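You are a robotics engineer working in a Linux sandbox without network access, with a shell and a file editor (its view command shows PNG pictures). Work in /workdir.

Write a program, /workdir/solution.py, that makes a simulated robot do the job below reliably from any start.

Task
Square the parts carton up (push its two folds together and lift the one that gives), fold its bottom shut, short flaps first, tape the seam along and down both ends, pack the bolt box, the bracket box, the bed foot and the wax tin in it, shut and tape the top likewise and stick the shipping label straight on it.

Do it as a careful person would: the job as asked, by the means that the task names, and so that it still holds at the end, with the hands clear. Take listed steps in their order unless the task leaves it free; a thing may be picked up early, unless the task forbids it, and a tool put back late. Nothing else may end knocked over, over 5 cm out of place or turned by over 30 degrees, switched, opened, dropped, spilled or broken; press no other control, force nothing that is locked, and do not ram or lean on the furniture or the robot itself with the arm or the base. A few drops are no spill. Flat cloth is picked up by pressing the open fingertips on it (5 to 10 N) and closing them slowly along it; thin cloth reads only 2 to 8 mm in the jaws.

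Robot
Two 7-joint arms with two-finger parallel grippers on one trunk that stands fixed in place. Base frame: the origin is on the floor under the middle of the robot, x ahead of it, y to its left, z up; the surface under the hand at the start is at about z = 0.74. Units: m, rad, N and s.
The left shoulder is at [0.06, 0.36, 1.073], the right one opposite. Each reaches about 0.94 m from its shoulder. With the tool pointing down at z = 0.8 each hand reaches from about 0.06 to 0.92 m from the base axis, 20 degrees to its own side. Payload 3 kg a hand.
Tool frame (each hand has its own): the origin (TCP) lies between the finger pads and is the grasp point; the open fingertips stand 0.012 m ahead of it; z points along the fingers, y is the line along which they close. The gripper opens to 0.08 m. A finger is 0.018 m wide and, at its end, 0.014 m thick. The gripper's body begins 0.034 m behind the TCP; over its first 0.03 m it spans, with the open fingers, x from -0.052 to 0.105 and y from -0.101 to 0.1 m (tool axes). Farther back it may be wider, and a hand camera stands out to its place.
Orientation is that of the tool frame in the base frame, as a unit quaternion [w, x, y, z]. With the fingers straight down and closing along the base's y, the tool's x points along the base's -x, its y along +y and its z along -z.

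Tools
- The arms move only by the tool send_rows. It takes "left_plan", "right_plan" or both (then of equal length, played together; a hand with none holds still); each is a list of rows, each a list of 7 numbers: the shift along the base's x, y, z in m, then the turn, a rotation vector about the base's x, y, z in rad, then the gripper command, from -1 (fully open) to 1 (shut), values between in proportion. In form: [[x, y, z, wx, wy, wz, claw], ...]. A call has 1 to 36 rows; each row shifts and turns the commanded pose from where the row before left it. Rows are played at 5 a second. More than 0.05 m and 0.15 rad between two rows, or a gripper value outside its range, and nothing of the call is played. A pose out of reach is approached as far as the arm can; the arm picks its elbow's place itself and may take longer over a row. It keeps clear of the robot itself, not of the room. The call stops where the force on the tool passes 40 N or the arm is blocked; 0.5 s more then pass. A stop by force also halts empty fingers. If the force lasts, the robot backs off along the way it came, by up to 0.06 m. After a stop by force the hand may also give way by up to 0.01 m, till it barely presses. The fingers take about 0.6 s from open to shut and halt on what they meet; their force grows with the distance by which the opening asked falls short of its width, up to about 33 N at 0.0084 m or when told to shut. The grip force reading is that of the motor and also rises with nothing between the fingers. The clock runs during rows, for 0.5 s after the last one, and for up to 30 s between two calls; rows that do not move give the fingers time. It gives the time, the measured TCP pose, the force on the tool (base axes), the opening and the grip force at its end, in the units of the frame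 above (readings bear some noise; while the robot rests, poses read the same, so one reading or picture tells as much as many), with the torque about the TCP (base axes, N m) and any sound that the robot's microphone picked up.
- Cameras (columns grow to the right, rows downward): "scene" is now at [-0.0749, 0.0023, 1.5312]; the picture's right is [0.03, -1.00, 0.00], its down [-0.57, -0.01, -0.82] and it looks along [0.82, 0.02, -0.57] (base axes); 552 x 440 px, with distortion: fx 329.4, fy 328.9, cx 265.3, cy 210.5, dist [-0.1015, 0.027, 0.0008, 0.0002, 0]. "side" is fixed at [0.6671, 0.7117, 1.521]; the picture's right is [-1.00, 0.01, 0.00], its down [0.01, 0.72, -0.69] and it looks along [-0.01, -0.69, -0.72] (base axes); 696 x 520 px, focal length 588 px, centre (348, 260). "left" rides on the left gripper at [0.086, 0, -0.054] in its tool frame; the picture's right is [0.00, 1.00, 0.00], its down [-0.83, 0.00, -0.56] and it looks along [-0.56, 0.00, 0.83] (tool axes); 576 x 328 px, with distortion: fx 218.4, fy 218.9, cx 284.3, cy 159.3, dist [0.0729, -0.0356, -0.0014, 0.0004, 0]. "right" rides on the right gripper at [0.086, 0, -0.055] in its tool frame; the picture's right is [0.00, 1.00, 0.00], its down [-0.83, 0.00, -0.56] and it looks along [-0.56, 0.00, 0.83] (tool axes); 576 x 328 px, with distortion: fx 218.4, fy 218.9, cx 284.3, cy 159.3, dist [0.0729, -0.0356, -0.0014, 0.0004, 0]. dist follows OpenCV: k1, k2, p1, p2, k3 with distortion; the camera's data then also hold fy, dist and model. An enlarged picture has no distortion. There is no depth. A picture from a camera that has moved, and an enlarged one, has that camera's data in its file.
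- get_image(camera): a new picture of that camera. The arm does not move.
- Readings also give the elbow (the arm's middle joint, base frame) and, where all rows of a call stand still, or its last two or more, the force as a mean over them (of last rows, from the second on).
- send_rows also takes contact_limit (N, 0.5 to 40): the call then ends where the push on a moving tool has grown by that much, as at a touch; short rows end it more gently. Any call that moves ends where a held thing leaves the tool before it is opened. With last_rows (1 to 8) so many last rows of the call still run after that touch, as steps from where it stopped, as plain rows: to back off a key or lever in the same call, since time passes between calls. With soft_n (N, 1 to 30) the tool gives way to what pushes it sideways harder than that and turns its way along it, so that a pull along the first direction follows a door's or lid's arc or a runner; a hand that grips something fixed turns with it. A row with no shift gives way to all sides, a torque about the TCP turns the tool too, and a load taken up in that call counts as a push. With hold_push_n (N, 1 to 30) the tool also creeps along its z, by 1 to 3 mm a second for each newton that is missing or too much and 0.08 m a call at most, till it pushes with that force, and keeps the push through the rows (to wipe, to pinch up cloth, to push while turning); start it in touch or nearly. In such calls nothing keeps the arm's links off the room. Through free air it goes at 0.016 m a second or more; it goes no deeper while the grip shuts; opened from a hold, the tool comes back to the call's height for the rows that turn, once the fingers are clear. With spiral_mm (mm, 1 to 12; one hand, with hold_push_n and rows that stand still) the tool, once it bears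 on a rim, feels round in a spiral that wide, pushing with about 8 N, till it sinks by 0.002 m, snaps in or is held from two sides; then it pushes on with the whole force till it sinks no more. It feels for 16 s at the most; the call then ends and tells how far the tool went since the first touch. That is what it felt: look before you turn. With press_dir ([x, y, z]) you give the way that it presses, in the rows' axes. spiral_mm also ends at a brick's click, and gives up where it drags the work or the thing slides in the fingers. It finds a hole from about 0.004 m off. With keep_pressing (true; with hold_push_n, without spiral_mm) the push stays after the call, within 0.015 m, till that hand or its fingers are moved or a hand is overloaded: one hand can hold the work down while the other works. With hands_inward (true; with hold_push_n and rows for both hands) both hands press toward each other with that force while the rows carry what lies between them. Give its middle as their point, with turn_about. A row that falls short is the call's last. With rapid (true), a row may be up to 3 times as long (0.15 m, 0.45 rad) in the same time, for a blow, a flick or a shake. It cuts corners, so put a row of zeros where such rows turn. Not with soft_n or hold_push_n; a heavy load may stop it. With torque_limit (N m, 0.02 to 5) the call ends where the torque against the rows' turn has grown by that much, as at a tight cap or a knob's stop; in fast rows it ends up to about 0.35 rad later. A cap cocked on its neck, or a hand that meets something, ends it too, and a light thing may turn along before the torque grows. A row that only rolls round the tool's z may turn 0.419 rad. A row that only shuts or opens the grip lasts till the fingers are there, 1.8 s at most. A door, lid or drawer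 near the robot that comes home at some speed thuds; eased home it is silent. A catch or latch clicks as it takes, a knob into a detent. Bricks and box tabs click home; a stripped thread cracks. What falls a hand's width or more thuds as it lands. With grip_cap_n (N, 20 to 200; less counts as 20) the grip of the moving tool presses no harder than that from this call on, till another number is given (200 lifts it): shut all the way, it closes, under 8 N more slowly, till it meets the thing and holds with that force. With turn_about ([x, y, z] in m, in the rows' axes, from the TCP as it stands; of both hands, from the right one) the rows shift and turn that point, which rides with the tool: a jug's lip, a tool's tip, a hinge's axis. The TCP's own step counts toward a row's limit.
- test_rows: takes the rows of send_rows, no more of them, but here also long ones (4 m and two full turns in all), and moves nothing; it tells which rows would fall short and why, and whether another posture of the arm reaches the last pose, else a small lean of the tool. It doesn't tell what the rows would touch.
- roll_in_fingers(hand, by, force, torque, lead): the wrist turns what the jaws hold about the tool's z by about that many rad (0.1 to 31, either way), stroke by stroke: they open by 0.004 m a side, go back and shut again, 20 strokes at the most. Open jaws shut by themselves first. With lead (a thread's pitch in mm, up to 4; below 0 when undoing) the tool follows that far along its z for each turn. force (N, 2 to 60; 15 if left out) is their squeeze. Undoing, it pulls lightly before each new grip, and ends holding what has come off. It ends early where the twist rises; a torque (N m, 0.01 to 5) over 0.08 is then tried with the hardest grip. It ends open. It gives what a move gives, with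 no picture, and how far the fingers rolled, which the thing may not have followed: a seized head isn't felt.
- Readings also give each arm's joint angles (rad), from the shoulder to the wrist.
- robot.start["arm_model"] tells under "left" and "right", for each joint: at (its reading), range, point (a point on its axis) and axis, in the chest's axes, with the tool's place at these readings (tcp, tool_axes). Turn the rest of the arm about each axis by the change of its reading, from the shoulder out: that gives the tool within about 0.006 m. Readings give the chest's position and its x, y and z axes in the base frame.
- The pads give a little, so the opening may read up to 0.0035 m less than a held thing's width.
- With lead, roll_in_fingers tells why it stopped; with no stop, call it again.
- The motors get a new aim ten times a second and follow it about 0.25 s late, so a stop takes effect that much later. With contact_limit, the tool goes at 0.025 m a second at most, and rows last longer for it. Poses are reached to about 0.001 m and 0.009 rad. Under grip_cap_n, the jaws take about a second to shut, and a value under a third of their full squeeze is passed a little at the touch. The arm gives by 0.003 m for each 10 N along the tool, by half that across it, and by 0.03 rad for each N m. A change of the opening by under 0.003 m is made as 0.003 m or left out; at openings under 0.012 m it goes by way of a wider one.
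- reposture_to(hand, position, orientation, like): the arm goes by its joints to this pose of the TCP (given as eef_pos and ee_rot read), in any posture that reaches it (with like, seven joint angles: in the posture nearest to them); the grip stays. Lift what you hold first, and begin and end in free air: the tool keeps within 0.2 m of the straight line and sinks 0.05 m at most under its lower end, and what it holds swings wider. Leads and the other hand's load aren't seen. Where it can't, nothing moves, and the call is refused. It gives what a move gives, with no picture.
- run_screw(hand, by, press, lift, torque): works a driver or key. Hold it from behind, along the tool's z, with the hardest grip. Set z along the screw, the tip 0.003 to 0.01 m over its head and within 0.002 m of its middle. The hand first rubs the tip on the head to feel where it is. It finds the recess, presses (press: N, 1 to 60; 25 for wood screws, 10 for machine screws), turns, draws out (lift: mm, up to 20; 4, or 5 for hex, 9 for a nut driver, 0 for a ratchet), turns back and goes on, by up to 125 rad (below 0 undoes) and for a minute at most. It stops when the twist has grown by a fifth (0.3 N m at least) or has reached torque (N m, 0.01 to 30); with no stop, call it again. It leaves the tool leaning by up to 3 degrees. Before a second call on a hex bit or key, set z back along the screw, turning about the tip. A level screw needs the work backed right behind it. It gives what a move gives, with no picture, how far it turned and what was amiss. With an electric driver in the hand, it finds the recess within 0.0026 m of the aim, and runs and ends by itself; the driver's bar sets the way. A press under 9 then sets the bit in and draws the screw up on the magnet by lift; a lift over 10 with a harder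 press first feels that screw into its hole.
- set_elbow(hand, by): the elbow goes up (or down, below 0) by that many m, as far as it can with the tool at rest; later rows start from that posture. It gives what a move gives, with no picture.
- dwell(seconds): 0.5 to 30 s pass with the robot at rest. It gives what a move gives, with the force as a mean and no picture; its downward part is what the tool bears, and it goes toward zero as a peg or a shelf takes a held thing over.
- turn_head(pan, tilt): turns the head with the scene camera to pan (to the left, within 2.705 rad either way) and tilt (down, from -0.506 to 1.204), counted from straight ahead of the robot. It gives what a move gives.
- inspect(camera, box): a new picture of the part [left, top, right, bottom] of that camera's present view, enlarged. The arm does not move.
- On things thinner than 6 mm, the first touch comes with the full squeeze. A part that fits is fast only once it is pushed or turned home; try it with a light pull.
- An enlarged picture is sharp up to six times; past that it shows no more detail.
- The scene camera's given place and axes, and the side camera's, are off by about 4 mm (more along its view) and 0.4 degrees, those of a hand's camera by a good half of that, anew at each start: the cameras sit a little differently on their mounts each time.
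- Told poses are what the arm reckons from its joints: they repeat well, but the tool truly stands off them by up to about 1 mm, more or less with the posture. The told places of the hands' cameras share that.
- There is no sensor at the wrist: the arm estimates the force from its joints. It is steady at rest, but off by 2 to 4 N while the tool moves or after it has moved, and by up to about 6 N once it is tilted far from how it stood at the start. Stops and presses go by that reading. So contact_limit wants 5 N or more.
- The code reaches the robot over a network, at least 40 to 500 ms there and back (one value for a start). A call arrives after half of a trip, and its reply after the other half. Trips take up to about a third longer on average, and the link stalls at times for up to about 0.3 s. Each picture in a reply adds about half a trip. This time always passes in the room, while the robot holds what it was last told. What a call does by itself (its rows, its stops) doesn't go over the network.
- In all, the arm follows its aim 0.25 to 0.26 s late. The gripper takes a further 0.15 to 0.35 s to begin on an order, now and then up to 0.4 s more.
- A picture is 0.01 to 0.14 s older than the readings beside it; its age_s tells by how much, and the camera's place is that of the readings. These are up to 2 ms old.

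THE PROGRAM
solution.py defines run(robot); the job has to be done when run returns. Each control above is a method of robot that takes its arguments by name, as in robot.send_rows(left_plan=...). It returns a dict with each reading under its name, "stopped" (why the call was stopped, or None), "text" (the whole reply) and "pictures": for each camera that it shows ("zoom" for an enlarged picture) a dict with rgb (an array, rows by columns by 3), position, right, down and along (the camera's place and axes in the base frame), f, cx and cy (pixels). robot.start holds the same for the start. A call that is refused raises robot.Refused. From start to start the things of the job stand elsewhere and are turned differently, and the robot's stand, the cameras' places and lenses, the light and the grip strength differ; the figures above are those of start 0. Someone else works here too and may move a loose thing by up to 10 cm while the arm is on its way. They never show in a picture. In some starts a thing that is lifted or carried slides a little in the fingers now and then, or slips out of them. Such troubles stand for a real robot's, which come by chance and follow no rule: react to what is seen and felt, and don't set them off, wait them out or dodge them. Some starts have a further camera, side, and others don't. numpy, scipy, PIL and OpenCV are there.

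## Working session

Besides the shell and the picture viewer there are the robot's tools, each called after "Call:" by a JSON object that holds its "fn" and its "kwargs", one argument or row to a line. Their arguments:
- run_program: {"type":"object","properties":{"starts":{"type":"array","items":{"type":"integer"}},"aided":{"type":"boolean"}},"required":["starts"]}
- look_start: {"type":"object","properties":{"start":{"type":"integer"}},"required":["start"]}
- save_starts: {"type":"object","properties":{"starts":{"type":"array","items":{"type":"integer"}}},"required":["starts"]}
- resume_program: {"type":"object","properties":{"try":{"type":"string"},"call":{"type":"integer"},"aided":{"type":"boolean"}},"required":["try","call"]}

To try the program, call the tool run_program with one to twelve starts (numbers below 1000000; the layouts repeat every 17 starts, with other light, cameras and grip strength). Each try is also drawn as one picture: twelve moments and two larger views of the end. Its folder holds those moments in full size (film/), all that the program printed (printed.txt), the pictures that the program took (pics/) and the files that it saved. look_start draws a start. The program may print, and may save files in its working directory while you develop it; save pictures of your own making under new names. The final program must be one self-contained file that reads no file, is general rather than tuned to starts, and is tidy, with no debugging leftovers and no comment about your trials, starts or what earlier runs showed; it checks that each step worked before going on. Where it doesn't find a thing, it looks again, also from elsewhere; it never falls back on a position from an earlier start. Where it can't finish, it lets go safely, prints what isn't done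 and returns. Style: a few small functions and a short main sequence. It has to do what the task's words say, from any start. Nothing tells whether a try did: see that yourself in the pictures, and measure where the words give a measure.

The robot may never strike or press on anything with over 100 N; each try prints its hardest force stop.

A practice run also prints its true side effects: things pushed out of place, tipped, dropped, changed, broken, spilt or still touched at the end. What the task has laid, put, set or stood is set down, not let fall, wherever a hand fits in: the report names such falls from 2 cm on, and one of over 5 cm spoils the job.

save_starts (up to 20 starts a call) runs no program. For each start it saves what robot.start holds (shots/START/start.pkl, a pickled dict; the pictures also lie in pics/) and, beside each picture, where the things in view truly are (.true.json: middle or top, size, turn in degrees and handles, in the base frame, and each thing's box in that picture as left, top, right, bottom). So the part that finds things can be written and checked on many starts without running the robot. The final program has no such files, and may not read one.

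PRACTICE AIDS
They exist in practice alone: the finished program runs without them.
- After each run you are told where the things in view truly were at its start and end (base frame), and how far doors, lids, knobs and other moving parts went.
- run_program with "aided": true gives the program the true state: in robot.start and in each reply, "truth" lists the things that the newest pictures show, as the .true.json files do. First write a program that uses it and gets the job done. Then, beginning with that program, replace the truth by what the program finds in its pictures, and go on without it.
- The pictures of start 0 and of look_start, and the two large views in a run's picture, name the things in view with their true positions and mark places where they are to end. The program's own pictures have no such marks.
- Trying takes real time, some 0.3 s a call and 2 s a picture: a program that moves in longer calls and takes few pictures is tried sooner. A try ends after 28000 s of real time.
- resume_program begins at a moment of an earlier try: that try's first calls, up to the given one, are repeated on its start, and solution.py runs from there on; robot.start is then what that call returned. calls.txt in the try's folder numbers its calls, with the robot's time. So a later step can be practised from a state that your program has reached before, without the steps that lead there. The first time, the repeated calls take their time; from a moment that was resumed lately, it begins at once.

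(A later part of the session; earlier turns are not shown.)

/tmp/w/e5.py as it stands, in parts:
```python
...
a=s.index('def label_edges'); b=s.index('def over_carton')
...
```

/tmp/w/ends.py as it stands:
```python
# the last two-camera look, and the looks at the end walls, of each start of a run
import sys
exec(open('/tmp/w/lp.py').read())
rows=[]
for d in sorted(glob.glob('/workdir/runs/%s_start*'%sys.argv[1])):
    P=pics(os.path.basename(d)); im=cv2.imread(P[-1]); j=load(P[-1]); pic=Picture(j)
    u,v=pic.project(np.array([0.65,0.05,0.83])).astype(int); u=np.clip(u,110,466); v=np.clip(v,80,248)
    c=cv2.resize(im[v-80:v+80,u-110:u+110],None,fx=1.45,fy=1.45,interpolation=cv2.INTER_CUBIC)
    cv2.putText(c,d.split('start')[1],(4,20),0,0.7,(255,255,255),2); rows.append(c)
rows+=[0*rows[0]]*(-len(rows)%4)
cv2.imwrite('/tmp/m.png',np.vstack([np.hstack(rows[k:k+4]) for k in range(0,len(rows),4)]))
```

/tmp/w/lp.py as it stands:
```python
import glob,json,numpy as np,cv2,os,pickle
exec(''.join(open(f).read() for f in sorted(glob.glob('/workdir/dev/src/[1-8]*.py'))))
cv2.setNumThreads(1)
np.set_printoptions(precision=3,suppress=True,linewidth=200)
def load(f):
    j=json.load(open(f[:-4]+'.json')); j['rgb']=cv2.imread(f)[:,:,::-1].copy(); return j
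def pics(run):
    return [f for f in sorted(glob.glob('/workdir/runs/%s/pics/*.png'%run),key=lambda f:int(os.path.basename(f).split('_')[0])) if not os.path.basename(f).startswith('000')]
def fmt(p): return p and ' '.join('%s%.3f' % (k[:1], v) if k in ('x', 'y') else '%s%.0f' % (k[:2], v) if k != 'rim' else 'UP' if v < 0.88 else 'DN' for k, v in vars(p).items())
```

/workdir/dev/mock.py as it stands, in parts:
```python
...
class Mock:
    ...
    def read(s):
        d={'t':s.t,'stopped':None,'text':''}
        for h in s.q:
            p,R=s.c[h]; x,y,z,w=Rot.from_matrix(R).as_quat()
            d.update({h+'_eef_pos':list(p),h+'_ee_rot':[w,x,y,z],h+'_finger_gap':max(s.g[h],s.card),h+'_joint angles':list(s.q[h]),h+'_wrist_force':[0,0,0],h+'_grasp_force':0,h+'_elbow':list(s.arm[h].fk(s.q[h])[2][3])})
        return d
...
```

```bash
cd /workdir; cat runs/070_start220/log.txt | cut -c1-170; python3 /tmp/w/ends.py 068
```

```text
579.8 #3 L01  x0.622 y0.014 ya-46 UP lo-63 sh-41
   saw UP lo-71 sh-42 e3,0,0.0
goal x0.660 y0.040 ya-45 UP lo-65 sh-42
!  drag_carton x0.625 y0.015 ya-46 UP lo-71 sh-42 x0.660 y0.040 ya-45 UP lo-65 sh-42
.590.3 #5 drag_carton/bo l F-6,-3,3 e-2,-3,-1 g79.8
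598.1 #9 L02  x0.658 y0.041 ya-45 UP lo-61 sh-41 | bolt box 0.680,0.065,0.760 y-135 t0 | bracket box 0.677,0.060,0.793 y-135 t0 | bed foot 0.628,0.011,0.762 y-35 t0 | wax
   saw UP lo-59 sh-42 e2,1,-0.2
goal x0.680 y0.140 ya-45 UP lo-65 sh-42
!  drag_carton x0.661 y0.043 ya-45 UP lo-59 sh-42 x0.680 y0.140 ya-45 UP lo-65 sh-42
.610.0 #11 drag_carton/bo l F-5,-6,4 e-0,-5,-1 g79.8
.612.2 #12 drag_carton/bo r F-1,-1,2 e-1,0,-3 g79.5
617.6 #15 L03  x0.680 y0.138 ya-45 UP lo-62 sh-41 | bolt box 0.702,0.162,0.760 y-135 t0 | bracket box 0.699,0.158,0.793 y-135 t0 | bed foot 0.649,0.109,0.762 y-35 t0 | wa
   saw UP lo-63 sh-42 e4,1,0.5
goal x0.700 y0.060 ya-55 UP lo-65 sh-42
!  drag_carton x0.685 y0.140 ya-44 UP lo-63 sh-42 x0.700 y0.060 ya-55 UP lo-65 sh-42
.628.7 #17 drag_carton/bo l F-9,-2,3 e-1,-3,-1 g80.0 r F7,6,3 e1,2,1 g79.5
.630.9 #18 drag_carton/bo r F-1,-1,-1 e-1,-1,-3 g79.5
636.2 #21 L04  x0.698 y0.061 ya-55 UP lo-62 sh-41 | bolt box 0.724,0.081,0.760 y-145 t0 | bracket box 0.721,0.077,0.793 y-145 t0 | bed foot 0.663,0.037,0.762 y-45 t0 | wa
!  saw UP lo-65 sh-44 e7,-0,0.1
!  saw UP lo-64 sh-44 e6,0,-0.1
!  drag_carton x0.705 y0.062 ya-55 UP lo-64 sh-44 x0.660 y0.040 ya-45 UP lo-65 sh-42
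.643.8 #22 drag_carton/tr r F-1,-2,2 e-3,-1,-2 g79.5
.648.4 #23 drag_carton/bo l F-5,-4,3 e-1,-4,-2 g79.8 r F9,6,2 e1,1,0 g79.2
.650.6 #24 drag_carton/bo l F0,1,0 e1,-0,-3 g80.0 r F-1,-1,1 e-2,-1,-3 g79.5
.656.0 #25 home/tr l F1,1,0 e1,0,-3 g80.0 r F0,-1,-1 e-2,-1,-3 g79.5
656.0 #27 L05 shut x0.659 y0.040 ya-46 UP lo-62 sh-41 | bolt box 0.680,0.065,0.760 y-136 t0 | bracket box 0.677,0.060,0.793 y-136 t0 | bed foot 0.627,0.012,0.762 y-35 t0 
   saw UP lo-63 sh-42 e1,4,0.0
.661.2 #28 bend_flaps/tr r F0,-2,0 e-2,-1,-4 g79.5
.666.6 #29 bend_flaps/bo l F4,-2,0 e2,-3,-2 g80.0 r F-2,3,0 e-5,2,-3 g80.0
.671.1 #31 bend_flaps/bo r F0,-1,0 e-2,-0,-3 g79.5
.674.5 #32 home/tr l F1,2,1 e2,-0,-3 g80.0 r F0,-1,1 e-2,-1,-4 g79.5
674.5 #34 L06 shut x0.658 y0.040 ya-46 UP lo-62 sh92
   saw UP lo-65 sh97 e4,3,0.8
.681.8 #35 bend_flaps/tr r F0,-3,0 e-1,-1,-3 g79.5
.686.8 #36 bend_flaps/bo l F-4,-2,9 e-0,-4,1 g79.8 r F3,2,8 e0,2,2 g79.5
.691.4 #38 bend_flaps/bo l F0,1,0 e1,-0,-3 g80.0 r F0,-2,0 e-2,-1,-4 g79.5
.696.8 #39 home/tr l F2,2,0 e1,0,-3 g80.0 r F-1,0,-1 e-1,-0,-3 g79.5
696.8 #41 L07 shut x0.660 y0.043 ya-46 UP lo40 sh92
   saw UP lo44 sh95 e2,1,0.5
DONE t=697
```

View /tmp/m.png

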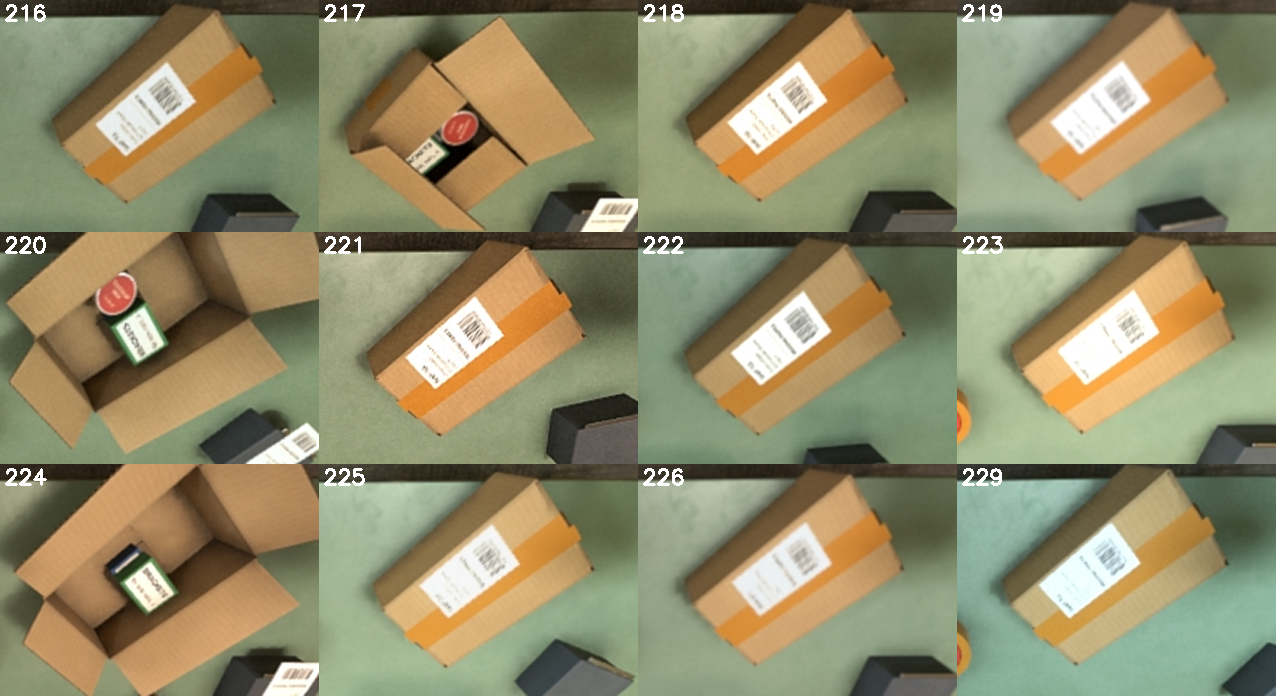

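```bash
cd /workdir; python3 - <<'E'
exec(open('/tmp/w/lp.py').read())
T=[]
for run in ('068_start216','068_start221','068_start229'):
    P=pics(run); pr=[f for f in P]
    # the last facing_end pair: the last pair whose left camera is low
    c=[(f,g) for f,g in zip(P,P[1:]) if f.endswith('left.png') and g.endswith('right.png') and load(f)['position'][2]<1.12 and load(g)['position'][2]<1.12]
    f,g=c[-1]
    T.append(np.hstack([cv2.resize(cv2.imread(x)[0:220,160:420],None,fx=2.2,fy=2.2,interpolation=cv2.INTER_CUBIC) for x in (f,g)]))
cv2.imwrite('/tmp/a.png',np.vstack(T[:2]))
E
```

```text
(no output)
```

View /tmp/a.png

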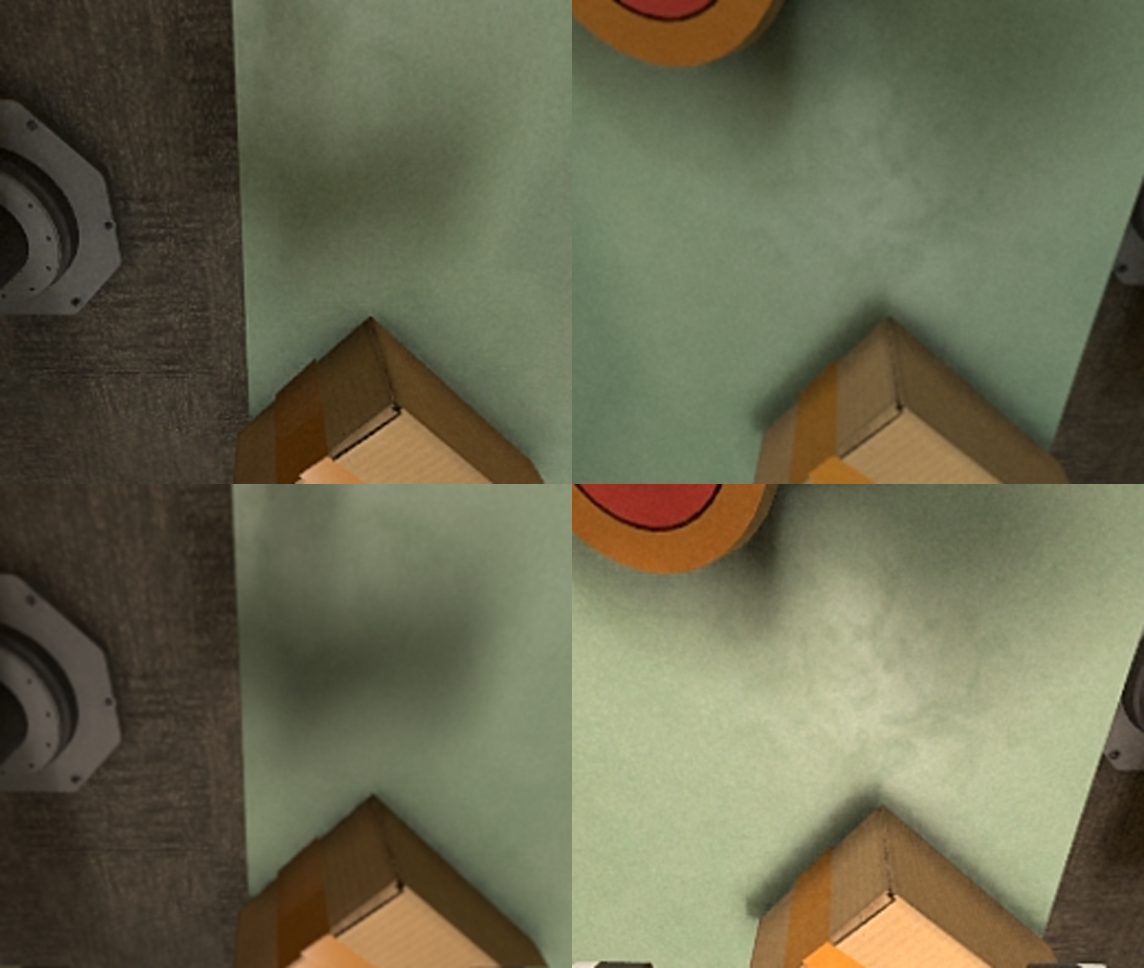

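```bash
cd /workdir; dev/clean; md5sum solution.py; wc -l solution.py; python3 -m pyflakes solution.py 2>/dev/null; cp solution.py /tmp/w/sol_071.py
```

```text
3f8f7f040e6908940279011dfe46d705  ../solution.py
3f8f7f040e6908940279011dfe46d705  solution.py
1774 solution.py
```

Call:
{"fn": "run_program", "kwargs": {
  "starts": [230,231,232,233,234,235,236,237,238,239,240,241]
}}

```text
start 230: the program ran to its end; ended at 701 s after 342 calls; force stops 0; side effects: none; picture: runs/071_start230/film.png
truly, at the start (base frame, m): parts carton middle [0.693, 0.081, 0.742], turned -89.0 degrees; bolt box middle [0.655, 0.387, 0.756], turned 45.0 degrees; parts carton inside top [0.649, 0.08, 0.818], turned -89.0 degrees; bracket box middle [0.797, -0.498, 0.757], turned -118.0 degrees; bed foot middle [0.691, 0.24, 0.758], turned -91.0 degrees; wax tin middle [0.644, -0.488, 0.752], turned -151.0 degrees; shipping label middle [0.886, 0.2, 0.815], turned -89.0 degrees; red tape gun middle [0.764, -0.321, 0.769], turned 10.0 degrees; parts carton right bottom flap middle [0.612, -0.106, 0.744], turned to -0.0 degrees (shut 90.0, open 0.0); parts carton right wall middle [0.697, -0.104, 0.744], turned to 2.0 degrees (shut 90.0, open 0.0); parts carton left bottom flap middle [0.607, 0.114, 0.748], turned to 0.0 degrees (shut 90.0, open 0.0); parts carton back bottom flap middle [0.608, -0.071, 0.751], turned to 0.0 degrees (shut 90.0, open 0.0); parts carton back wall middle [0.697, -0.069, 0.751], turned to 178.0 degrees (shut 90.0, open 0.0); parts carton front bottom flap middle [0.604, 0.079, 0.742], turned to 0.0 degrees (shut 90.0, open 0.0); parts carton left wall middle [0.692, 0.116, 0.748], turned to 2.0 degrees (shut 90.0, open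 0.0); parts carton back top flap middle [0.785, -0.067, 0.751], turned to 0.0 degrees (shut 90.0, open 0.0)
truly, at the end (base frame, m): parts carton middle [0.612, -0.019, 0.792], turned 136.0 degrees; bolt box middle [0.683, 0.057, 0.759], turned 47.0 degrees; parts carton inside top [0.665, 0.036, 0.748], turned 136.0 degrees; bed foot middle [0.631, 0.004, 0.761], turned -134.0 degrees; wax tin middle [0.63, 0.005, 0.792], turned -164.0 degrees; shipping label middle [0.642, 0.007, 0.845], turned -133.0 degrees; parts carton right top flap middle [0.61, 0.091, 0.837], turned to 93.5 degrees (shut 90.0, open 0.0); parts carton front top flap middle [0.638, 0.008, 0.843], turned to 90.3 degrees (shut 90.0, open 0.0); parts carton back top flap middle [0.687, 0.069, 0.843], turned to 90.2 degrees (shut 90.0, open 0.0); parts carton left top flap middle [0.715, -0.014, 0.839], turned to 90.2 degrees (shut 90.0, open 0.0); parts carton right wall middle [0.582, 0.116, 0.792], turned to 87.5 degrees (shut 90.0, open 0.0)
truly, parts that move: parts carton right bottom flap turns from 90 (shut) to 0 (open) degrees: -0 at the start, -0 to 167.3 on the way, 91.1 at the end; parts carton right wall turns from 90 (shut) to 0 (open) degrees: 2 at the start, 2 to 87.5 on the way, 87.5 at the end; parts carton left bottom flap turns from 90 (shut) to 0 (open) degrees: 0 at the start, 0 to 158 on the way, 89.7 at the end; parts carton back bottom flap turns from 90 (shut) to 0 (open) degrees: 0 at the start, -2.3 to 90.4 on the way, 90 at the end; parts carton back wall turns from 90 (shut) to 0 (open) degrees: 178 at the start, 45 to 178 on the way, 92.5 at the end; parts carton front bottom flap turns from 90 (shut) to 0 (open) degrees: 0 at the start, -1.5 to 90.4 on the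 way, 90 at the end; parts carton left wall turns from 90 (shut) to 0 (open) degrees: 2 at the start, 2 to 135.1 on the way, 87.5 at the end; parts carton back top flap turns from 90 (shut) to 0 (open) degrees: 0 at the start, -116.1 to 90.4 on the way, 90.2 at the end
The carton is packed, taped and labelled.

start 231: the program ran to its end; ended at 771 s after 346 calls; force stops 0; side effects: none; picture: runs/071_start231/film.png
truly, at the start (base frame, m): parts carton middle [0.715, 0.195, 0.742], turned -90.0 degrees; bolt box middle [0.601, 0.412, 0.756], turned -167.0 degrees; parts carton inside top [0.67, 0.195, 0.818], turned -90.0 degrees; bracket box middle [0.824, -0.357, 0.757], turned -27.0 degrees; bed foot middle [0.941, 0.259, 0.758], turned 156.0 degrees; wax tin middle [0.671, -0.371, 0.752], turned 0.0 degrees; shipping label middle [0.856, 0.43, 0.815], turned -90.0 degrees; parts carton back bottom flap middle [0.626, 0.045, 0.751], turned to 0.0 degrees (shut 90.0, open 0.0); parts carton back wall middle [0.715, 0.045, 0.751], turned to 178.0 degrees (shut 90.0, open 0.0); red tape gun middle [0.764, -0.171, 0.769], turned 10.0 degrees; parts carton front bottom flap middle [0.626, 0.195, 0.742], turned to 0.0 degrees (shut 90.0, open 0.0); parts carton left bottom flap middle [0.63, 0.23, 0.748], turned to 0.0 degrees (shut 90.0, open 0.0); parts carton back top flap middle [0.804, 0.045, 0.751], turned to 0.0 degrees (shut 90.0, open 0.0); parts carton left wall middle [0.715, 0.23, 0.748], turned to 2.0 degrees (shut 90.0, open 0.0); parts carton front top flap middle [0.804, 0.195, 0.742], turned to 0.0 degrees (shut 90.0, open 0.0)
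truly, at the end (base frame, m): parts carton middle [0.582, 0.018, 0.792], turned 134.0 degrees; bolt box middle [0.651, 0.097, 0.759], turned 44.0 degrees; parts carton inside top [0.637, 0.071, 0.748], turned 134.0 degrees; bracket box middle [0.656, 0.095, 0.792], turned 44.0 degrees; bed foot middle [0.599, 0.041, 0.761], turned 63.0 degrees; wax tin middle [0.602, 0.043, 0.792], turned -1.0 degrees; shipping label middle [0.617, 0.038, 0.845], turned -135.0 degrees; parts carton right top flap middle [0.585, 0.127, 0.837], turned to 93.3 degrees (shut 90.0, open 0.0); parts carton back top flap middle [0.661, 0.103, 0.843], turned to 90.2 degrees (shut 90.0, open 0.0); parts carton front top flap middle [0.61, 0.044, 0.843], turned to 90.4 degrees (shut 90.0, open 0.0); parts carton right wall middle [0.557, 0.154, 0.792], turned to 87.5 degrees (shut 90.0, open 0.0); parts carton left top flap middle [0.685, 0.019, 0.837], turned to 92.5 degrees (shut 90.0, open 0.0)
truly, parts that move: parts carton back bottom flap turns from 90 (shut) to 0 (open) degrees: 0 at the start, -2.3 to 90.4 on the way, 90 at the end; parts carton back wall turns from 90 (shut) to 0 (open) degrees: 178 at the start, 45 to 178 on the way, 92.5 at the end; parts carton front bottom flap turns from 90 (shut) to 0 (open) degrees: 0 at the start, -1.4 to 90.4 on the way, 90 at the end; parts carton left bottom flap turns from 90 (shut) to 0 (open) degrees: 0 at the start, 0 to 163.9 on the way, 90.1 at the end; parts carton back top flap turns from 90 (shut) to 0 (open) degrees: 0 at the start, -115.3 to 90.4 on the way, 90.2 at the end; parts carton left wall turns from 90 (shut) to 0 (open) degrees: 2 at the start, 2 to 135.1 on the way, 87.5 at the end; parts carton front top flap turns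 from 90 (shut) to 0 (open) degrees: 0 at the start, -115.2 to 90.4 on the way, 90.4 at the end; parts carton left top flap turns from 90 (shut) to 0 (open) degrees: 0 at the start, -77.9 to 162.1 on the way, 92.5 at the end
The carton is packed, taped and labelled.

start 232: the program ran to its end; ended at 763 s after 356 calls; force stops 0; side effects: none; picture: runs/071_start232/film.png
truly, at the start (base frame, m): parts carton middle [0.699, -0.121, 0.743], turned -113.0 degrees; bolt box middle [0.747, 0.271, 0.756], turned 21.0 degrees; parts carton inside top [0.657, -0.105, 0.82], turned -113.0 degrees; bracket box middle [0.755, -0.56, 0.757], turned -68.0 degrees; bed foot middle [0.858, 0.355, 0.758], turned 97.0 degrees; wax tin middle [0.632, -0.541, 0.752], turned -118.0 degrees; shipping label middle [0.886, 0.173, 0.815], turned -95.0 degrees; parts carton back bottom flap middle [0.559, -0.226, 0.751], turned to 0.0 degrees (shut 90.0, open 0.0); parts carton back wall middle [0.641, -0.26, 0.751], turned to 178.0 degrees (shut 90.0, open 0.0); parts carton back top flap middle [0.723, -0.294, 0.752], turned to 0.0 degrees (shut 90.0, open 0.0); parts carton front bottom flap middle [0.617, -0.087, 0.743], turned to 0.0 degrees (shut 90.0, open 0.0); parts carton left bottom flap middle [0.634, -0.056, 0.75], turned to 0.0 degrees (shut 90.0, open 0.0); red tape gun middle [0.764, -0.371, 0.769], turned 10.0 degrees; parts carton left wall middle [0.712, -0.089, 0.75], turned to 2.0 degrees (shut 90.0, open 0.0); parts carton front top flap middle [0.781, -0.156, 0.744], turned to 0.0 degrees (shut 90.0, open 0.0); parts carton left top flap middle [0.791, -0.122, 0.751], turned to 0.0 degrees (shut 90.0, open 0.0)
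truly, at the end (base frame, m): parts carton middle [0.607, -0.018, 0.792], turned 136.0 degrees; bolt box middle [0.68, 0.054, 0.759], turned 47.0 degrees; parts carton inside top [0.66, 0.037, 0.748], turned 136.0 degrees; bracket box middle [0.682, 0.061, 0.792], turned -133.0 degrees; bed foot middle [0.628, 0.006, 0.761], turned -36.0 degrees; wax tin middle [0.627, 0.003, 0.792], turned -117.0 degrees; shipping label middle [0.639, 0.004, 0.845], turned -134.0 degrees; parts carton right top flap middle [0.606, 0.092, 0.838], turned to 92.0 degrees (shut 90.0, open 0.0); parts carton front top flap middle [0.633, 0.009, 0.843], turned to 90.3 degrees (shut 90.0, open 0.0); parts carton back top flap middle [0.683, 0.069, 0.843], turned to 90.2 degrees (shut 90.0, open 0.0); parts carton left top flap middle [0.71, -0.013, 0.837], turned to 92.8 degrees (shut 90.0, open 0.0); parts carton right wall middle [0.578, 0.117, 0.792], turned to 87.4 degrees (shut 90.0, open 0.0)
truly, parts that move: parts carton back bottom flap turns from 90 (shut) to 0 (open) degrees: 0 at the start, -2.2 to 90.5 on the way, 90 at the end; parts carton back wall turns from 90 (shut) to 0 (open) degrees: 178 at the start, 45 to 178 on the way, 92.6 at the end; parts carton back top flap turns from 90 (shut) to 0 (open) degrees: 0 at the start, -113.4 to 90.4 on the way, 90.2 at the end; parts carton front bottom flap turns from 90 (shut) to 0 (open) degrees: 0 at the start, -1.4 to 90.4 on the way, 90 at the end; parts carton left bottom flap turns from 90 (shut) to 0 (open) degrees: 0 at the start, -0.2 to 155.5 on the way, 89.7 at the end; parts carton left wall turns from 90 (shut) to 0 (open) degrees: 2 at the start, 2 to 135.1 on the way, 87.4 at the end; parts carton front top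 flap turns from 90 (shut) to 0 (open) degrees: 0 at the start, -116.7 to 90.4 on the way, 90.3 at the end; parts carton left top flap turns from 90 (shut) to 0 (open) degrees: 0 at the start, -78 to 162.8 on the way, 92.8 at the end
The carton is packed, taped and labelled.

start 233: the program ran to its end; ended at 461 s after 205 calls; force stops 0; side effects: none; picture: runs/071_start233/film.png
truly, at the start (base frame, m): parts carton middle [0.715, 0.045, 0.742], turned -90.0 degrees; bolt box middle [0.611, 0.328, 0.756], turned -166.0 degrees; parts carton inside top [0.67, 0.045, 0.818], turned -90.0 degrees; bracket box middle [0.864, -0.484, 0.757], turned 118.0 degrees; bed foot middle [0.852, 0.394, 0.758], turned -37.0 degrees; wax tin middle [0.68, -0.487, 0.752], turned 27.0 degrees; shipping label middle [0.856, 0.28, 0.815], turned -90.0 degrees; parts carton back bottom flap middle [0.626, -0.105, 0.751], turned to 0.0 degrees (shut 90.0, open 0.0); parts carton right wall middle [0.715, -0.14, 0.744], turned to 2.0 degrees (shut 90.0, open 0.0); parts carton back wall middle [0.715, -0.105, 0.751], turned to 178.0 degrees (shut 90.0, open 0.0); red tape gun middle [0.764, -0.321, 0.769], turned 10.0 degrees; parts carton front bottom flap middle [0.626, 0.045, 0.742], turned to 0.0 degrees (shut 90.0, open 0.0); parts carton left bottom flap middle [0.63, 0.08, 0.748], turned to 0.0 degrees (shut 90.0, open 0.0); parts carton back top flap middle [0.804, -0.105, 0.751], turned to 0.0 degrees (shut 90.0, open 0.0)
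truly, at the end (base frame, m): parts carton middle [0.588, 0.113, 0.866], turned -45.0 degrees; bolt box middle [0.611, 0.328, 0.756], turned -166.0 degrees; parts carton inside top [0.642, 0.167, 0.911], turned -45.0 degrees; bracket box middle [0.864, -0.484, 0.757], turned 118.0 degrees; bed foot middle [0.852, 0.394, 0.758], turned -37.0 degrees; wax tin middle [0.68, -0.487, 0.752], turned 27.0 degrees; shipping label middle [0.856, 0.28, 0.815], turned -90.0 degrees; parts carton left bottom flap middle [0.592, 0.216, 0.913], turned to 90.0 degrees (shut 90.0, open 0.0); parts carton back bottom flap middle [0.674, 0.189, 0.917], turned to 90.2 degrees (shut 90.0, open 0.0); parts carton front bottom flap middle [0.615, 0.14, 0.917], turned to 90.2 degrees (shut 90.0, open 0.0); parts carton left wall middle [0.566, 0.244, 0.866], turned to 87.4 degrees (shut 90.0, open 0.0); parts carton right bottom flap middle [0.698, 0.113, 0.909], turned to 96.4 degrees (shut 90.0, open 0.0); parts carton back wall middle [0.702, 0.216, 0.866], turned to 92.6 degrees (shut 90.0, open 0.0); parts carton right wall middle [0.723, 0.085, 0.866], turned to 87.4 degrees (shut 90.0, open 0.0); parts carton left top flap middle [0.566, 0.244, 0.782], turned to 0.0 degrees (shut 90.0, open 0.0); parts carton back top flap middle [0.701, 0.215, 0.778], turned to 1.2 degrees (shut 90.0, open 0.0)
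truly, parts that move: parts carton back bottom flap turns from 90 (shut) to 0 (open) degrees: 0 at the start, -2.3 to 90.4 on the way, 90.2 at the end; parts carton right wall turns from 90 (shut) to 0 (open) degrees: 2 at the start, 2 to 135.1 on the way, 87.4 at the end; parts carton back wall turns from 90 (shut) to 0 (open) degrees: 178 at the start, 45 to 178 on the way, 92.6 at the end; parts carton front bottom flap turns from 90 (shut) to 0 (open) degrees: 0 at the start, -1.5 to 90.3 on the way, 90.2 at the end; parts carton left bottom flap turns from 90 (shut) to 0 (open) degrees: 0 at the start, 0 to 156.9 on the way, 90 at the end; parts carton back top flap turns from 90 (shut) to 0 (open) degrees: 0 at the start, -0.8 to 5.3 on the way, 1.2 at the end; parts carton left wall turns from 90 (shut) to 0 (open) degrees: 2 at the start, 2 to 135.1 on the way, 87.4 at the end; parts carton left top flap turns from 90 (shut) to 0 (open) degrees: 0 at the start, 0 to 0 on the way, 0 at the end
Stopped: a thing that is needed stays out of sight or reach. Not done: tape the bottom; turn the carton over; open its top; pack the bolt box; pack the bracket box; pack the bed foot; pack the wax tin; fold the top shut; tape the top; stick the label on

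start 234: the program ran to its end; ended at 766 s after 339 calls; force stops 0; side effects: none; picture: runs/071_start234/film.png
truly, at the start (base frame, m): parts carton middle [0.715, 0.095, 0.742], turned -90.0 degrees; bolt box middle [0.813, 0.473, 0.756], turned -8.0 degrees; parts carton inside top [0.67, 0.095, 0.818], turned -90.0 degrees; bracket box middle [0.711, -0.484, 0.757], turned -121.0 degrees; bed foot middle [0.626, 0.328, 0.758], turned 38.0 degrees; wax tin middle [0.847, -0.43, 0.752], turned 156.0 degrees; shipping label middle [0.856, 0.33, 0.815], turned -90.0 degrees; red tape gun middle [0.764, -0.271, 0.769], turned 10.0 degrees; parts carton back bottom flap middle [0.626, -0.055, 0.751], turned to 0.0 degrees (shut 90.0, open 0.0); parts carton back wall middle [0.715, -0.055, 0.751], turned to 178.0 degrees (shut 90.0, open 0.0); parts carton left bottom flap middle [0.63, 0.13, 0.748], turned to 0.0 degrees (shut 90.0, open 0.0); parts carton back top flap middle [0.804, -0.055, 0.751], turned to 0.0 degrees (shut 90.0, open 0.0); parts carton front bottom flap middle [0.626, 0.095, 0.742], turned to 0.0 degrees (shut 90.0, open 0.0); parts carton left wall middle [0.715, 0.13, 0.748], turned to 2.0 degrees (shut 90.0, open 0.0)
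truly, at the end (base frame, m): parts carton middle [0.614, -0.016, 0.792], turned 137.0 degrees; bolt box middle [0.687, 0.065, 0.759], turned 47.0 degrees; parts carton inside top [0.666, 0.04, 0.748], turned 137.0 degrees; bracket box middle [0.687, 0.068, 0.792], turned -133.0 degrees; bed foot middle [0.636, 0.01, 0.761], turned 25.0 degrees; wax tin middle [0.635, 0.009, 0.792], turned 82.0 degrees; shipping label middle [0.645, 0.02, 0.845], turned -133.0 degrees; parts carton right top flap middle [0.611, 0.094, 0.836], turned to 94.4 degrees (shut 90.0, open 0.0); parts carton front top flap middle [0.64, 0.012, 0.843], turned to 90.3 degrees (shut 90.0, open 0.0); parts carton back top flap middle [0.688, 0.072, 0.843], turned to 90.2 degrees (shut 90.0, open 0.0); parts carton left top flap middle [0.717, -0.009, 0.838], turned to 91.2 degrees (shut 90.0, open 0.0); parts carton right wall middle [0.583, 0.119, 0.792], turned to 87.6 degrees (shut 90.0, open 0.0)
truly, parts that move: parts carton back bottom flap turns from 90 (shut) to 0 (open) degrees: 0 at the start, -2.4 to 90.5 on the way, 90 at the end; parts carton back wall turns from 90 (shut) to 0 (open) degrees: 178 at the start, 45 to 178 on the way, 92.4 at the end; parts carton left bottom flap turns from 90 (shut) to 0 (open) degrees: 0 at the start, 0 to 152.8 on the way, 89.7 at the end; parts carton back top flap turns from 90 (shut) to 0 (open) degrees: 0 at the start, -115.1 to 90.4 on the way, 90.2 at the end; parts carton front bottom flap turns from 90 (shut) to 0 (open) degrees: 0 at the start, -1.5 to 90.4 on the way, 90 at the end; parts carton left wall turns from 90 (shut) to 0 (open) degrees: 2 at the start, 2 to 135.1 on the way, 87.6 at the end; parts carton left top flap turns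 from 90 (shut) to 0 (open) degrees: 0 at the start, -77.1 to 159.2 on the way, 91.2 at the end; parts carton front top flap turns from 90 (shut) to 0 (open) degrees: 0 at the start, -116 to 90.4 on the way, 90.3 at the end
The carton is packed, taped and labelled.

start 235: the program ran to its end; ended at 829 s after 352 calls; force stops 0; side effects: none; picture: runs/071_start235/film.png
truly, at the start (base frame, m): parts carton middle [0.715, 0.095, 0.742], turned -90.0 degrees; bolt box middle [0.91, 0.174, 0.756], turned -165.0 degrees; parts carton inside top [0.67, 0.095, 0.818], turned -90.0 degrees; bracket box middle [0.879, -0.418, 0.757], turned 89.0 degrees; bed foot middle [0.792, 0.47, 0.758], turned 39.0 degrees; wax tin middle [0.799, -0.483, 0.752], turned 31.0 degrees; shipping label middle [0.856, 0.33, 0.815], turned -90.0 degrees; red tape gun middle [0.764, -0.271, 0.769], turned 10.0 degrees; parts carton right bottom flap middle [0.63, -0.09, 0.744], turned to -0.0 degrees (shut 90.0, open 0.0); parts carton back bottom flap middle [0.626, -0.055, 0.751], turned to 0.0 degrees (shut 90.0, open 0.0); parts carton back wall middle [0.715, -0.055, 0.751], turned to 178.0 degrees (shut 90.0, open 0.0); parts carton back top flap middle [0.804, -0.055, 0.751], turned to 0.0 degrees (shut 90.0, open 0.0)
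truly, at the end (base frame, m): parts carton middle [0.608, -0.011, 0.792], turned 134.0 degrees; bolt box middle [0.686, 0.065, 0.759], turned -137.0 degrees; parts carton inside top [0.664, 0.043, 0.748], turned 134.0 degrees; bracket box middle [0.683, 0.066, 0.792], turned 44.0 degrees; bed foot middle [0.63, 0.013, 0.761], turned -8.0 degrees; wax tin middle [0.631, 0.011, 0.792], turned -15.0 degrees; shipping label middle [0.646, 0.018, 0.845], turned -136.0 degrees; parts carton right top flap middle [0.612, 0.099, 0.837], turned to 93.2 degrees (shut 90.0, open 0.0); parts carton front top flap middle [0.636, 0.016, 0.843], turned to 90.4 degrees (shut 90.0, open 0.0); parts carton back top flap middle [0.688, 0.073, 0.843], turned to 90.2 degrees (shut 90.0, open 0.0); parts carton left top flap middle [0.712, -0.01, 0.837], turned to 93.7 degrees (shut 90.0, open 0.0); parts carton right wall middle [0.585, 0.125, 0.792], turned to 87.7 degrees (shut 90.0, open 0.0)
truly, parts that move: parts carton right bottom flap turns from 90 (shut) to 0 (open) degrees: -0 at the start, -0 to 170.7 on the way, 94.3 at the end; parts carton back bottom flap turns from 90 (shut) to 0 (open) degrees: 0 at the start, -2.4 to 90.5 on the way, 90 at the end; parts carton back wall turns from 90 (shut) to 0 (open) degrees: 178 at the start, 45 to 178 on the way, 92.3 at the end; parts carton back top flap turns from 90 (shut) to 0 (open) degrees: 0 at the start, -115.2 to 90.4 on the way, 90.2 at the end; parts carton left wall turns from 90 (shut) to 0 (open) degrees: 2 at the start, 2 to 135.1 on the way, 87.7 at the end; parts carton left bottom flap turns from 90 (shut) to 0 (open) degrees: 0 at the start, 0 to 157.3 on the way, 89.7 at the end; parts carton front bottom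 flap turns from 90 (shut) to 0 (open) degrees: 0 at the start, -1.5 to 90.4 on the way, 90 at the end; parts carton left top flap turns from 90 (shut) to 0 (open) degrees: 0 at the start, -77.3 to 163.1 on the way, 93.7 at the end
The carton is packed, taped and labelled.

start 236: the program ran to its end; ended at 779 s after 339 calls; force stops 0; side effects: none; picture: runs/071_start236/film.png
truly, at the start (base frame, m): parts carton middle [0.703, 0.102, 0.742], turned -83.0 degrees; bolt box middle [0.658, 0.331, 0.756], turned -15.0 degrees; parts carton inside top [0.659, 0.096, 0.818], turned -83.0 degrees; bracket box middle [0.888, -0.417, 0.757], turned 34.0 degrees; bed foot middle [0.801, 0.445, 0.758], turned 31.0 degrees; wax tin middle [0.731, -0.453, 0.752], turned 152.0 degrees; shipping label middle [0.879, 0.248, 0.815], turned -75.0 degrees; red tape gun middle [0.764, -0.271, 0.769], turned 10.0 degrees; parts carton left bottom flap middle [0.614, 0.126, 0.748], turned to 0.0 degrees (shut 90.0, open 0.0); parts carton back bottom flap middle [0.633, -0.058, 0.751], turned to 0.0 degrees (shut 90.0, open 0.0); parts carton back wall middle [0.721, -0.047, 0.751], turned to 178.0 degrees (shut 90.0, open 0.0); parts carton front bottom flap middle [0.615, 0.091, 0.742], turned to 0.0 degrees (shut 90.0, open 0.0); parts carton left wall middle [0.699, 0.137, 0.748], turned to 2.0 degrees (shut 90.0, open 0.0); parts carton back top flap middle [0.81, -0.036, 0.751], turned to 0.0 degrees (shut 90.0, open 0.0); parts carton left top flap middle [0.783, 0.147, 0.748], turned to 0.0 degrees (shut 90.0, open 0.0); parts carton front top flap middle [0.791, 0.113, 0.742], turned to 0.0 degrees (shut 90.0, open 0.0)
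truly, at the end (base frame, m): parts carton middle [0.612, -0.013, 0.792], turned 136.0 degrees; bolt box middle [0.685, 0.068, 0.759], turned -134.0 degrees; parts carton inside top [0.666, 0.042, 0.748], turned 136.0 degrees; bracket box middle [0.681, 0.068, 0.792], turned 47.0 degrees; bed foot middle [0.633, 0.015, 0.761], turned -13.0 degrees; wax tin middle [0.63, 0.016, 0.792], turned 120.0 degrees; shipping label middle [0.641, 0.015, 0.845], turned -134.0 degrees; parts carton right top flap middle [0.612, 0.097, 0.835], turned to 96.9 degrees (shut 90.0, open 0.0); parts carton front top flap middle [0.639, 0.015, 0.843], turned to 90.3 degrees (shut 90.0, open 0.0); parts carton back top flap middle [0.688, 0.074, 0.843], turned to 90.3 degrees (shut 90.0, open 0.0); parts carton left top flap middle [0.715, -0.008, 0.839], turned to 90.0 degrees (shut 90.0, open 0.0); parts carton right wall middle [0.583, 0.122, 0.792], turned to 87.5 degrees (shut 90.0, open 0.0)
truly, parts that move: parts carton left bottom flap turns from 90 (shut) to 0 (open) degrees: 0 at the start, 0 to 153.2 on the way, 89.7 at the end; parts carton back bottom flap turns from 90 (shut) to 0 (open) degrees: 0 at the start, -2.4 to 90.6 on the way, 90 at the end; parts carton back wall turns from 90 (shut) to 0 (open) degrees: 178 at the start, 45 to 178 on the way, 92.5 at the end; parts carton front bottom flap turns from 90 (shut) to 0 (open) degrees: 0 at the start, -1.5 to 90.4 on the way, 90 at the end; parts carton left wall turns from 90 (shut) to 0 (open) degrees: 2 at the start, 2 to 135.1 on the way, 87.5 at the end; parts carton back top flap turns from 90 (shut) to 0 (open) degrees: 0 at the start, -113.4 to 90.5 on the way, 90.3 at the end; parts carton left top flap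 turns from 90 (shut) to 0 (open) degrees: 0 at the start, -78 to 156.5 on the way, 90 at the end; parts carton front top flap turns from 90 (shut) to 0 (open) degrees: 0 at the start, -115.3 to 90.4 on the way, 90.3 at the end
The carton is packed, taped and labelled.

start 237: the program ran to its end; ended at 752 s after 356 calls; force stops 0; side effects: none; picture: runs/071_start237/film.png
truly, at the start (base frame, m): parts carton middle [0.703, 0.078, 0.742], turned -104.0 degrees; bolt box middle [0.63, 0.309, 0.756], turned -1.0 degrees; parts carton inside top [0.659, 0.089, 0.818], turned -104.0 degrees; bracket box middle [0.932, -0.466, 0.757], turned 107.0 degrees; bed foot middle [0.684, 0.436, 0.758], turned -20.0 degrees; wax tin middle [0.618, -0.452, 0.752], turned 54.0 degrees; shipping label middle [0.843, 0.324, 0.815], turned -125.0 degrees; parts carton back bottom flap middle [0.58, -0.046, 0.751], turned to 0.0 degrees (shut 90.0, open 0.0); parts carton back wall middle [0.666, -0.067, 0.751], turned to 178.0 degrees (shut 90.0, open 0.0); parts carton back top flap middle [0.753, -0.089, 0.751], turned to 0.0 degrees (shut 90.0, open 0.0); red tape gun middle [0.764, -0.271, 0.769], turned 10.0 degrees; parts carton left bottom flap middle [0.629, 0.133, 0.748], turned to 0.0 degrees (shut 90.0, open 0.0); parts carton front bottom flap middle [0.616, 0.1, 0.742], turned to 0.0 degrees (shut 90.0, open 0.0); label feeder middle [0.868, 0.306, 0.777], turned -125.0 degrees; parts carton left wall middle [0.711, 0.112, 0.748], turned to 2.0 degrees (shut 90.0, open 0.0); parts carton front top flap middle [0.789, 0.057, 0.742], turned to 0.0 degrees (shut 90.0, open 0.0)
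truly, at the end (base frame, m): parts carton middle [0.612, -0.018, 0.792], turned 138.0 degrees; bolt box middle [0.681, 0.065, 0.759], turned -132.0 degrees; parts carton inside top [0.663, 0.039, 0.748], turned 138.0 degrees; bracket box middle [0.679, 0.058, 0.792], turned -131.0 degrees; bed foot middle [0.63, 0.004, 0.761], turned -31.0 degrees; wax tin middle [0.628, 0.005, 0.792], turned 57.0 degrees; shipping label middle [0.646, 0.01, 0.845], turned -130.0 degrees; parts carton right top flap middle [0.607, 0.092, 0.837], turned to 93.4 degrees (shut 90.0, open 0.0); parts carton front top flap middle [0.637, 0.01, 0.843], turned to 90.3 degrees (shut 90.0, open 0.0); parts carton back top flap middle [0.685, 0.072, 0.843], turned to 90.2 degrees (shut 90.0, open 0.0); parts carton left top flap middle [0.715, -0.009, 0.838], turned to 91.3 degrees (shut 90.0, open 0.0); parts carton right wall middle [0.578, 0.116, 0.792], turned to 87.6 degrees (shut 90.0, open 0.0)
truly, parts that move: parts carton back bottom flap turns from 90 (shut) to 0 (open) degrees: 0 at the start, -2.4 to 90.3 on the way, 90 at the end; parts carton back wall turns from 90 (shut) to 0 (open) degrees: 178 at the start, 45 to 178 on the way, 92.4 at the end; parts carton back top flap turns from 90 (shut) to 0 (open) degrees: 0 at the start, -114.2 to 90.4 on the way, 90.2 at the end; parts carton left bottom flap turns from 90 (shut) to 0 (open) degrees: 0 at the start, 0 to 153.7 on the way, 89.7 at the end; parts carton front bottom flap turns from 90 (shut) to 0 (open) degrees: 0 at the start, -1.4 to 90.4 on the way, 90 at the end; parts carton left wall turns from 90 (shut) to 0 (open) degrees: 2 at the start, 2 to 135.1 on the way, 87.6 at the end; parts carton front top flap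 turns from 90 (shut) to 0 (open) degrees: 0 at the start, -114.5 to 90.4 on the way, 90.3 at the end; parts carton left top flap turns from 90 (shut) to 0 (open) degrees: 0 at the start, -76.7 to 159.5 on the way, 91.3 at the end
The carton is packed, taped and labelled.

start 238: the program ran to its end; ended at 854 s after 363 calls; force stops 0; side effects: none; picture: runs/071_start238/film.png
truly, at the start (base frame, m): parts carton middle [0.671, 0.064, 0.742], turned -86.0 degrees; bolt box middle [0.893, 0.164, 0.756], turned 136.0 degrees; parts carton inside top [0.627, 0.061, 0.818], turned -86.0 degrees; bracket box middle [0.895, -0.18, 0.757], turned -3.0 degrees; bed foot middle [0.67, 0.346, 0.758], turned 161.0 degrees; wax tin middle [0.79, -0.465, 0.752], turned -170.0 degrees; shipping label middle [0.8, 0.323, 0.815], turned -74.0 degrees; parts carton back bottom flap middle [0.593, -0.091, 0.751], turned to 0.0 degrees (shut 90.0, open 0.0); parts carton back wall middle [0.681, -0.085, 0.751], turned to 178.0 degrees (shut 90.0, open 0.0); parts carton front bottom flap middle [0.583, 0.059, 0.742], turned to 0.0 degrees (shut 90.0, open 0.0); parts carton left bottom flap middle [0.584, 0.094, 0.748], turned to 0.0 degrees (shut 90.0, open 0.0); parts carton back top flap middle [0.77, -0.079, 0.751], turned to 0.0 degrees (shut 90.0, open 0.0); parts carton left wall middle [0.669, 0.1, 0.748], turned to 2.0 degrees (shut 90.0, open 0.0); parts carton front top flap middle [0.76, 0.07, 0.742], turned to 0.0 degrees (shut 90.0, open 0.0); red tape gun middle [0.764, -0.321, 0.769], turned 10.0 degrees; parts carton left top flap middle [0.754, 0.105, 0.748], turned to 0.0 degrees (shut 90.0, open 0.0)
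truly, at the end (base frame, m): parts carton middle [0.609, -0.014, 0.792], turned 136.0 degrees; bolt box middle [0.68, 0.067, 0.759], turned 46.0 degrees; parts carton inside top [0.663, 0.041, 0.748], turned 136.0 degrees; bracket box middle [0.685, 0.069, 0.792], turned -134.0 degrees; bed foot middle [0.633, 0.013, 0.761], turned 108.0 degrees; wax tin middle [0.627, 0.011, 0.792], turned 146.0 degrees; shipping label middle [0.639, 0.018, 0.845], turned -134.0 degrees; parts carton right top flap middle [0.609, 0.096, 0.836], turned to 94.8 degrees (shut 90.0, open 0.0); parts carton front top flap middle [0.636, 0.013, 0.843], turned to 90.2 degrees (shut 90.0, open 0.0); parts carton back top flap middle [0.685, 0.073, 0.843], turned to 90.2 degrees (shut 90.0, open 0.0); parts carton left top flap middle [0.712, -0.01, 0.838], turned to 91.6 degrees (shut 90.0, open 0.0); parts carton right wall middle [0.58, 0.121, 0.792], turned to 87.5 degrees (shut 90.0, open 0.0)
truly, parts that move: parts carton back bottom flap turns from 90 (shut) to 0 (open) degrees: 0 at the start, -2.3 to 90.5 on the way, 90 at the end; parts carton back wall turns from 90 (shut) to 0 (open) degrees: 178 at the start, 45 to 178 on the way, 92.5 at the end; parts carton front bottom flap turns from 90 (shut) to 0 (open) degrees: 0 at the start, -1.5 to 90.4 on the way, 90 at the end; parts carton left bottom flap turns from 90 (shut) to 0 (open) degrees: 0 at the start, 0 to 160.9 on the way, 89.7 at the end; parts carton back top flap turns from 90 (shut) to 0 (open) degrees: 0 at the start, -115.7 to 90.5 on the way, 90.2 at the end; parts carton left wall turns from 90 (shut) to 0 (open) degrees: 2 at the start, 2 to 135.1 on the way, 87.5 at the end; parts carton front top flap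 turns from 90 (shut) to 0 (open) degrees: 0 at the start, -113.7 to 90.4 on the way, 90.2 at the end; parts carton left top flap turns from 90 (shut) to 0 (open) degrees: 0 at the start, -78 to 159.9 on the way, 91.6 at the end
The carton is packed, taped and labelled.

start 239: the program ran to its end; ended at 599 s after 248 calls; force stops 0; side effects: pk gun on the floor; picture: runs/071_start239/film.png
truly, at the start (base frame, m): parts carton middle [0.666, 0.1, 0.742], turned -87.0 degrees; bolt box middle [0.656, 0.502, 0.756], turned -43.0 degrees; parts carton inside top [0.621, 0.097, 0.818], turned -87.0 degrees; bracket box middle [0.848, -0.452, 0.757], turned 146.0 degrees; bed foot middle [0.652, 0.374, 0.758], turned -129.0 degrees; wax tin middle [0.749, -0.496, 0.752], turned 57.0 degrees; shipping label middle [0.906, 0.235, 0.815], turned -83.0 degrees; parts carton right bottom flap middle [0.59, -0.089, 0.744], turned to -0.0 degrees (shut 90.0, open 0.0); parts carton back bottom flap middle [0.585, -0.054, 0.751], turned to 0.0 degrees (shut 90.0, open 0.0); parts carton left bottom flap middle [0.579, 0.131, 0.748], turned to 0.0 degrees (shut 90.0, open 0.0); parts carton back wall middle [0.673, -0.05, 0.751], turned to 178.0 degrees (shut 90.0, open 0.0); parts carton left wall middle [0.664, 0.135, 0.748], turned to 2.0 degrees (shut 90.0, open 0.0); parts carton front bottom flap middle [0.577, 0.095, 0.742], turned to 0.0 degrees (shut 90.0, open 0.0); red tape gun middle [0.764, -0.271, 0.769], turned 10.0 degrees; parts carton back top flap middle [0.762, -0.046, 0.751], turned to 0.0 degrees (shut 90.0, open 0.0); parts carton left top flap middle [0.749, 0.139, 0.748], turned to 0.0 degrees (shut 90.0, open 0.0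)
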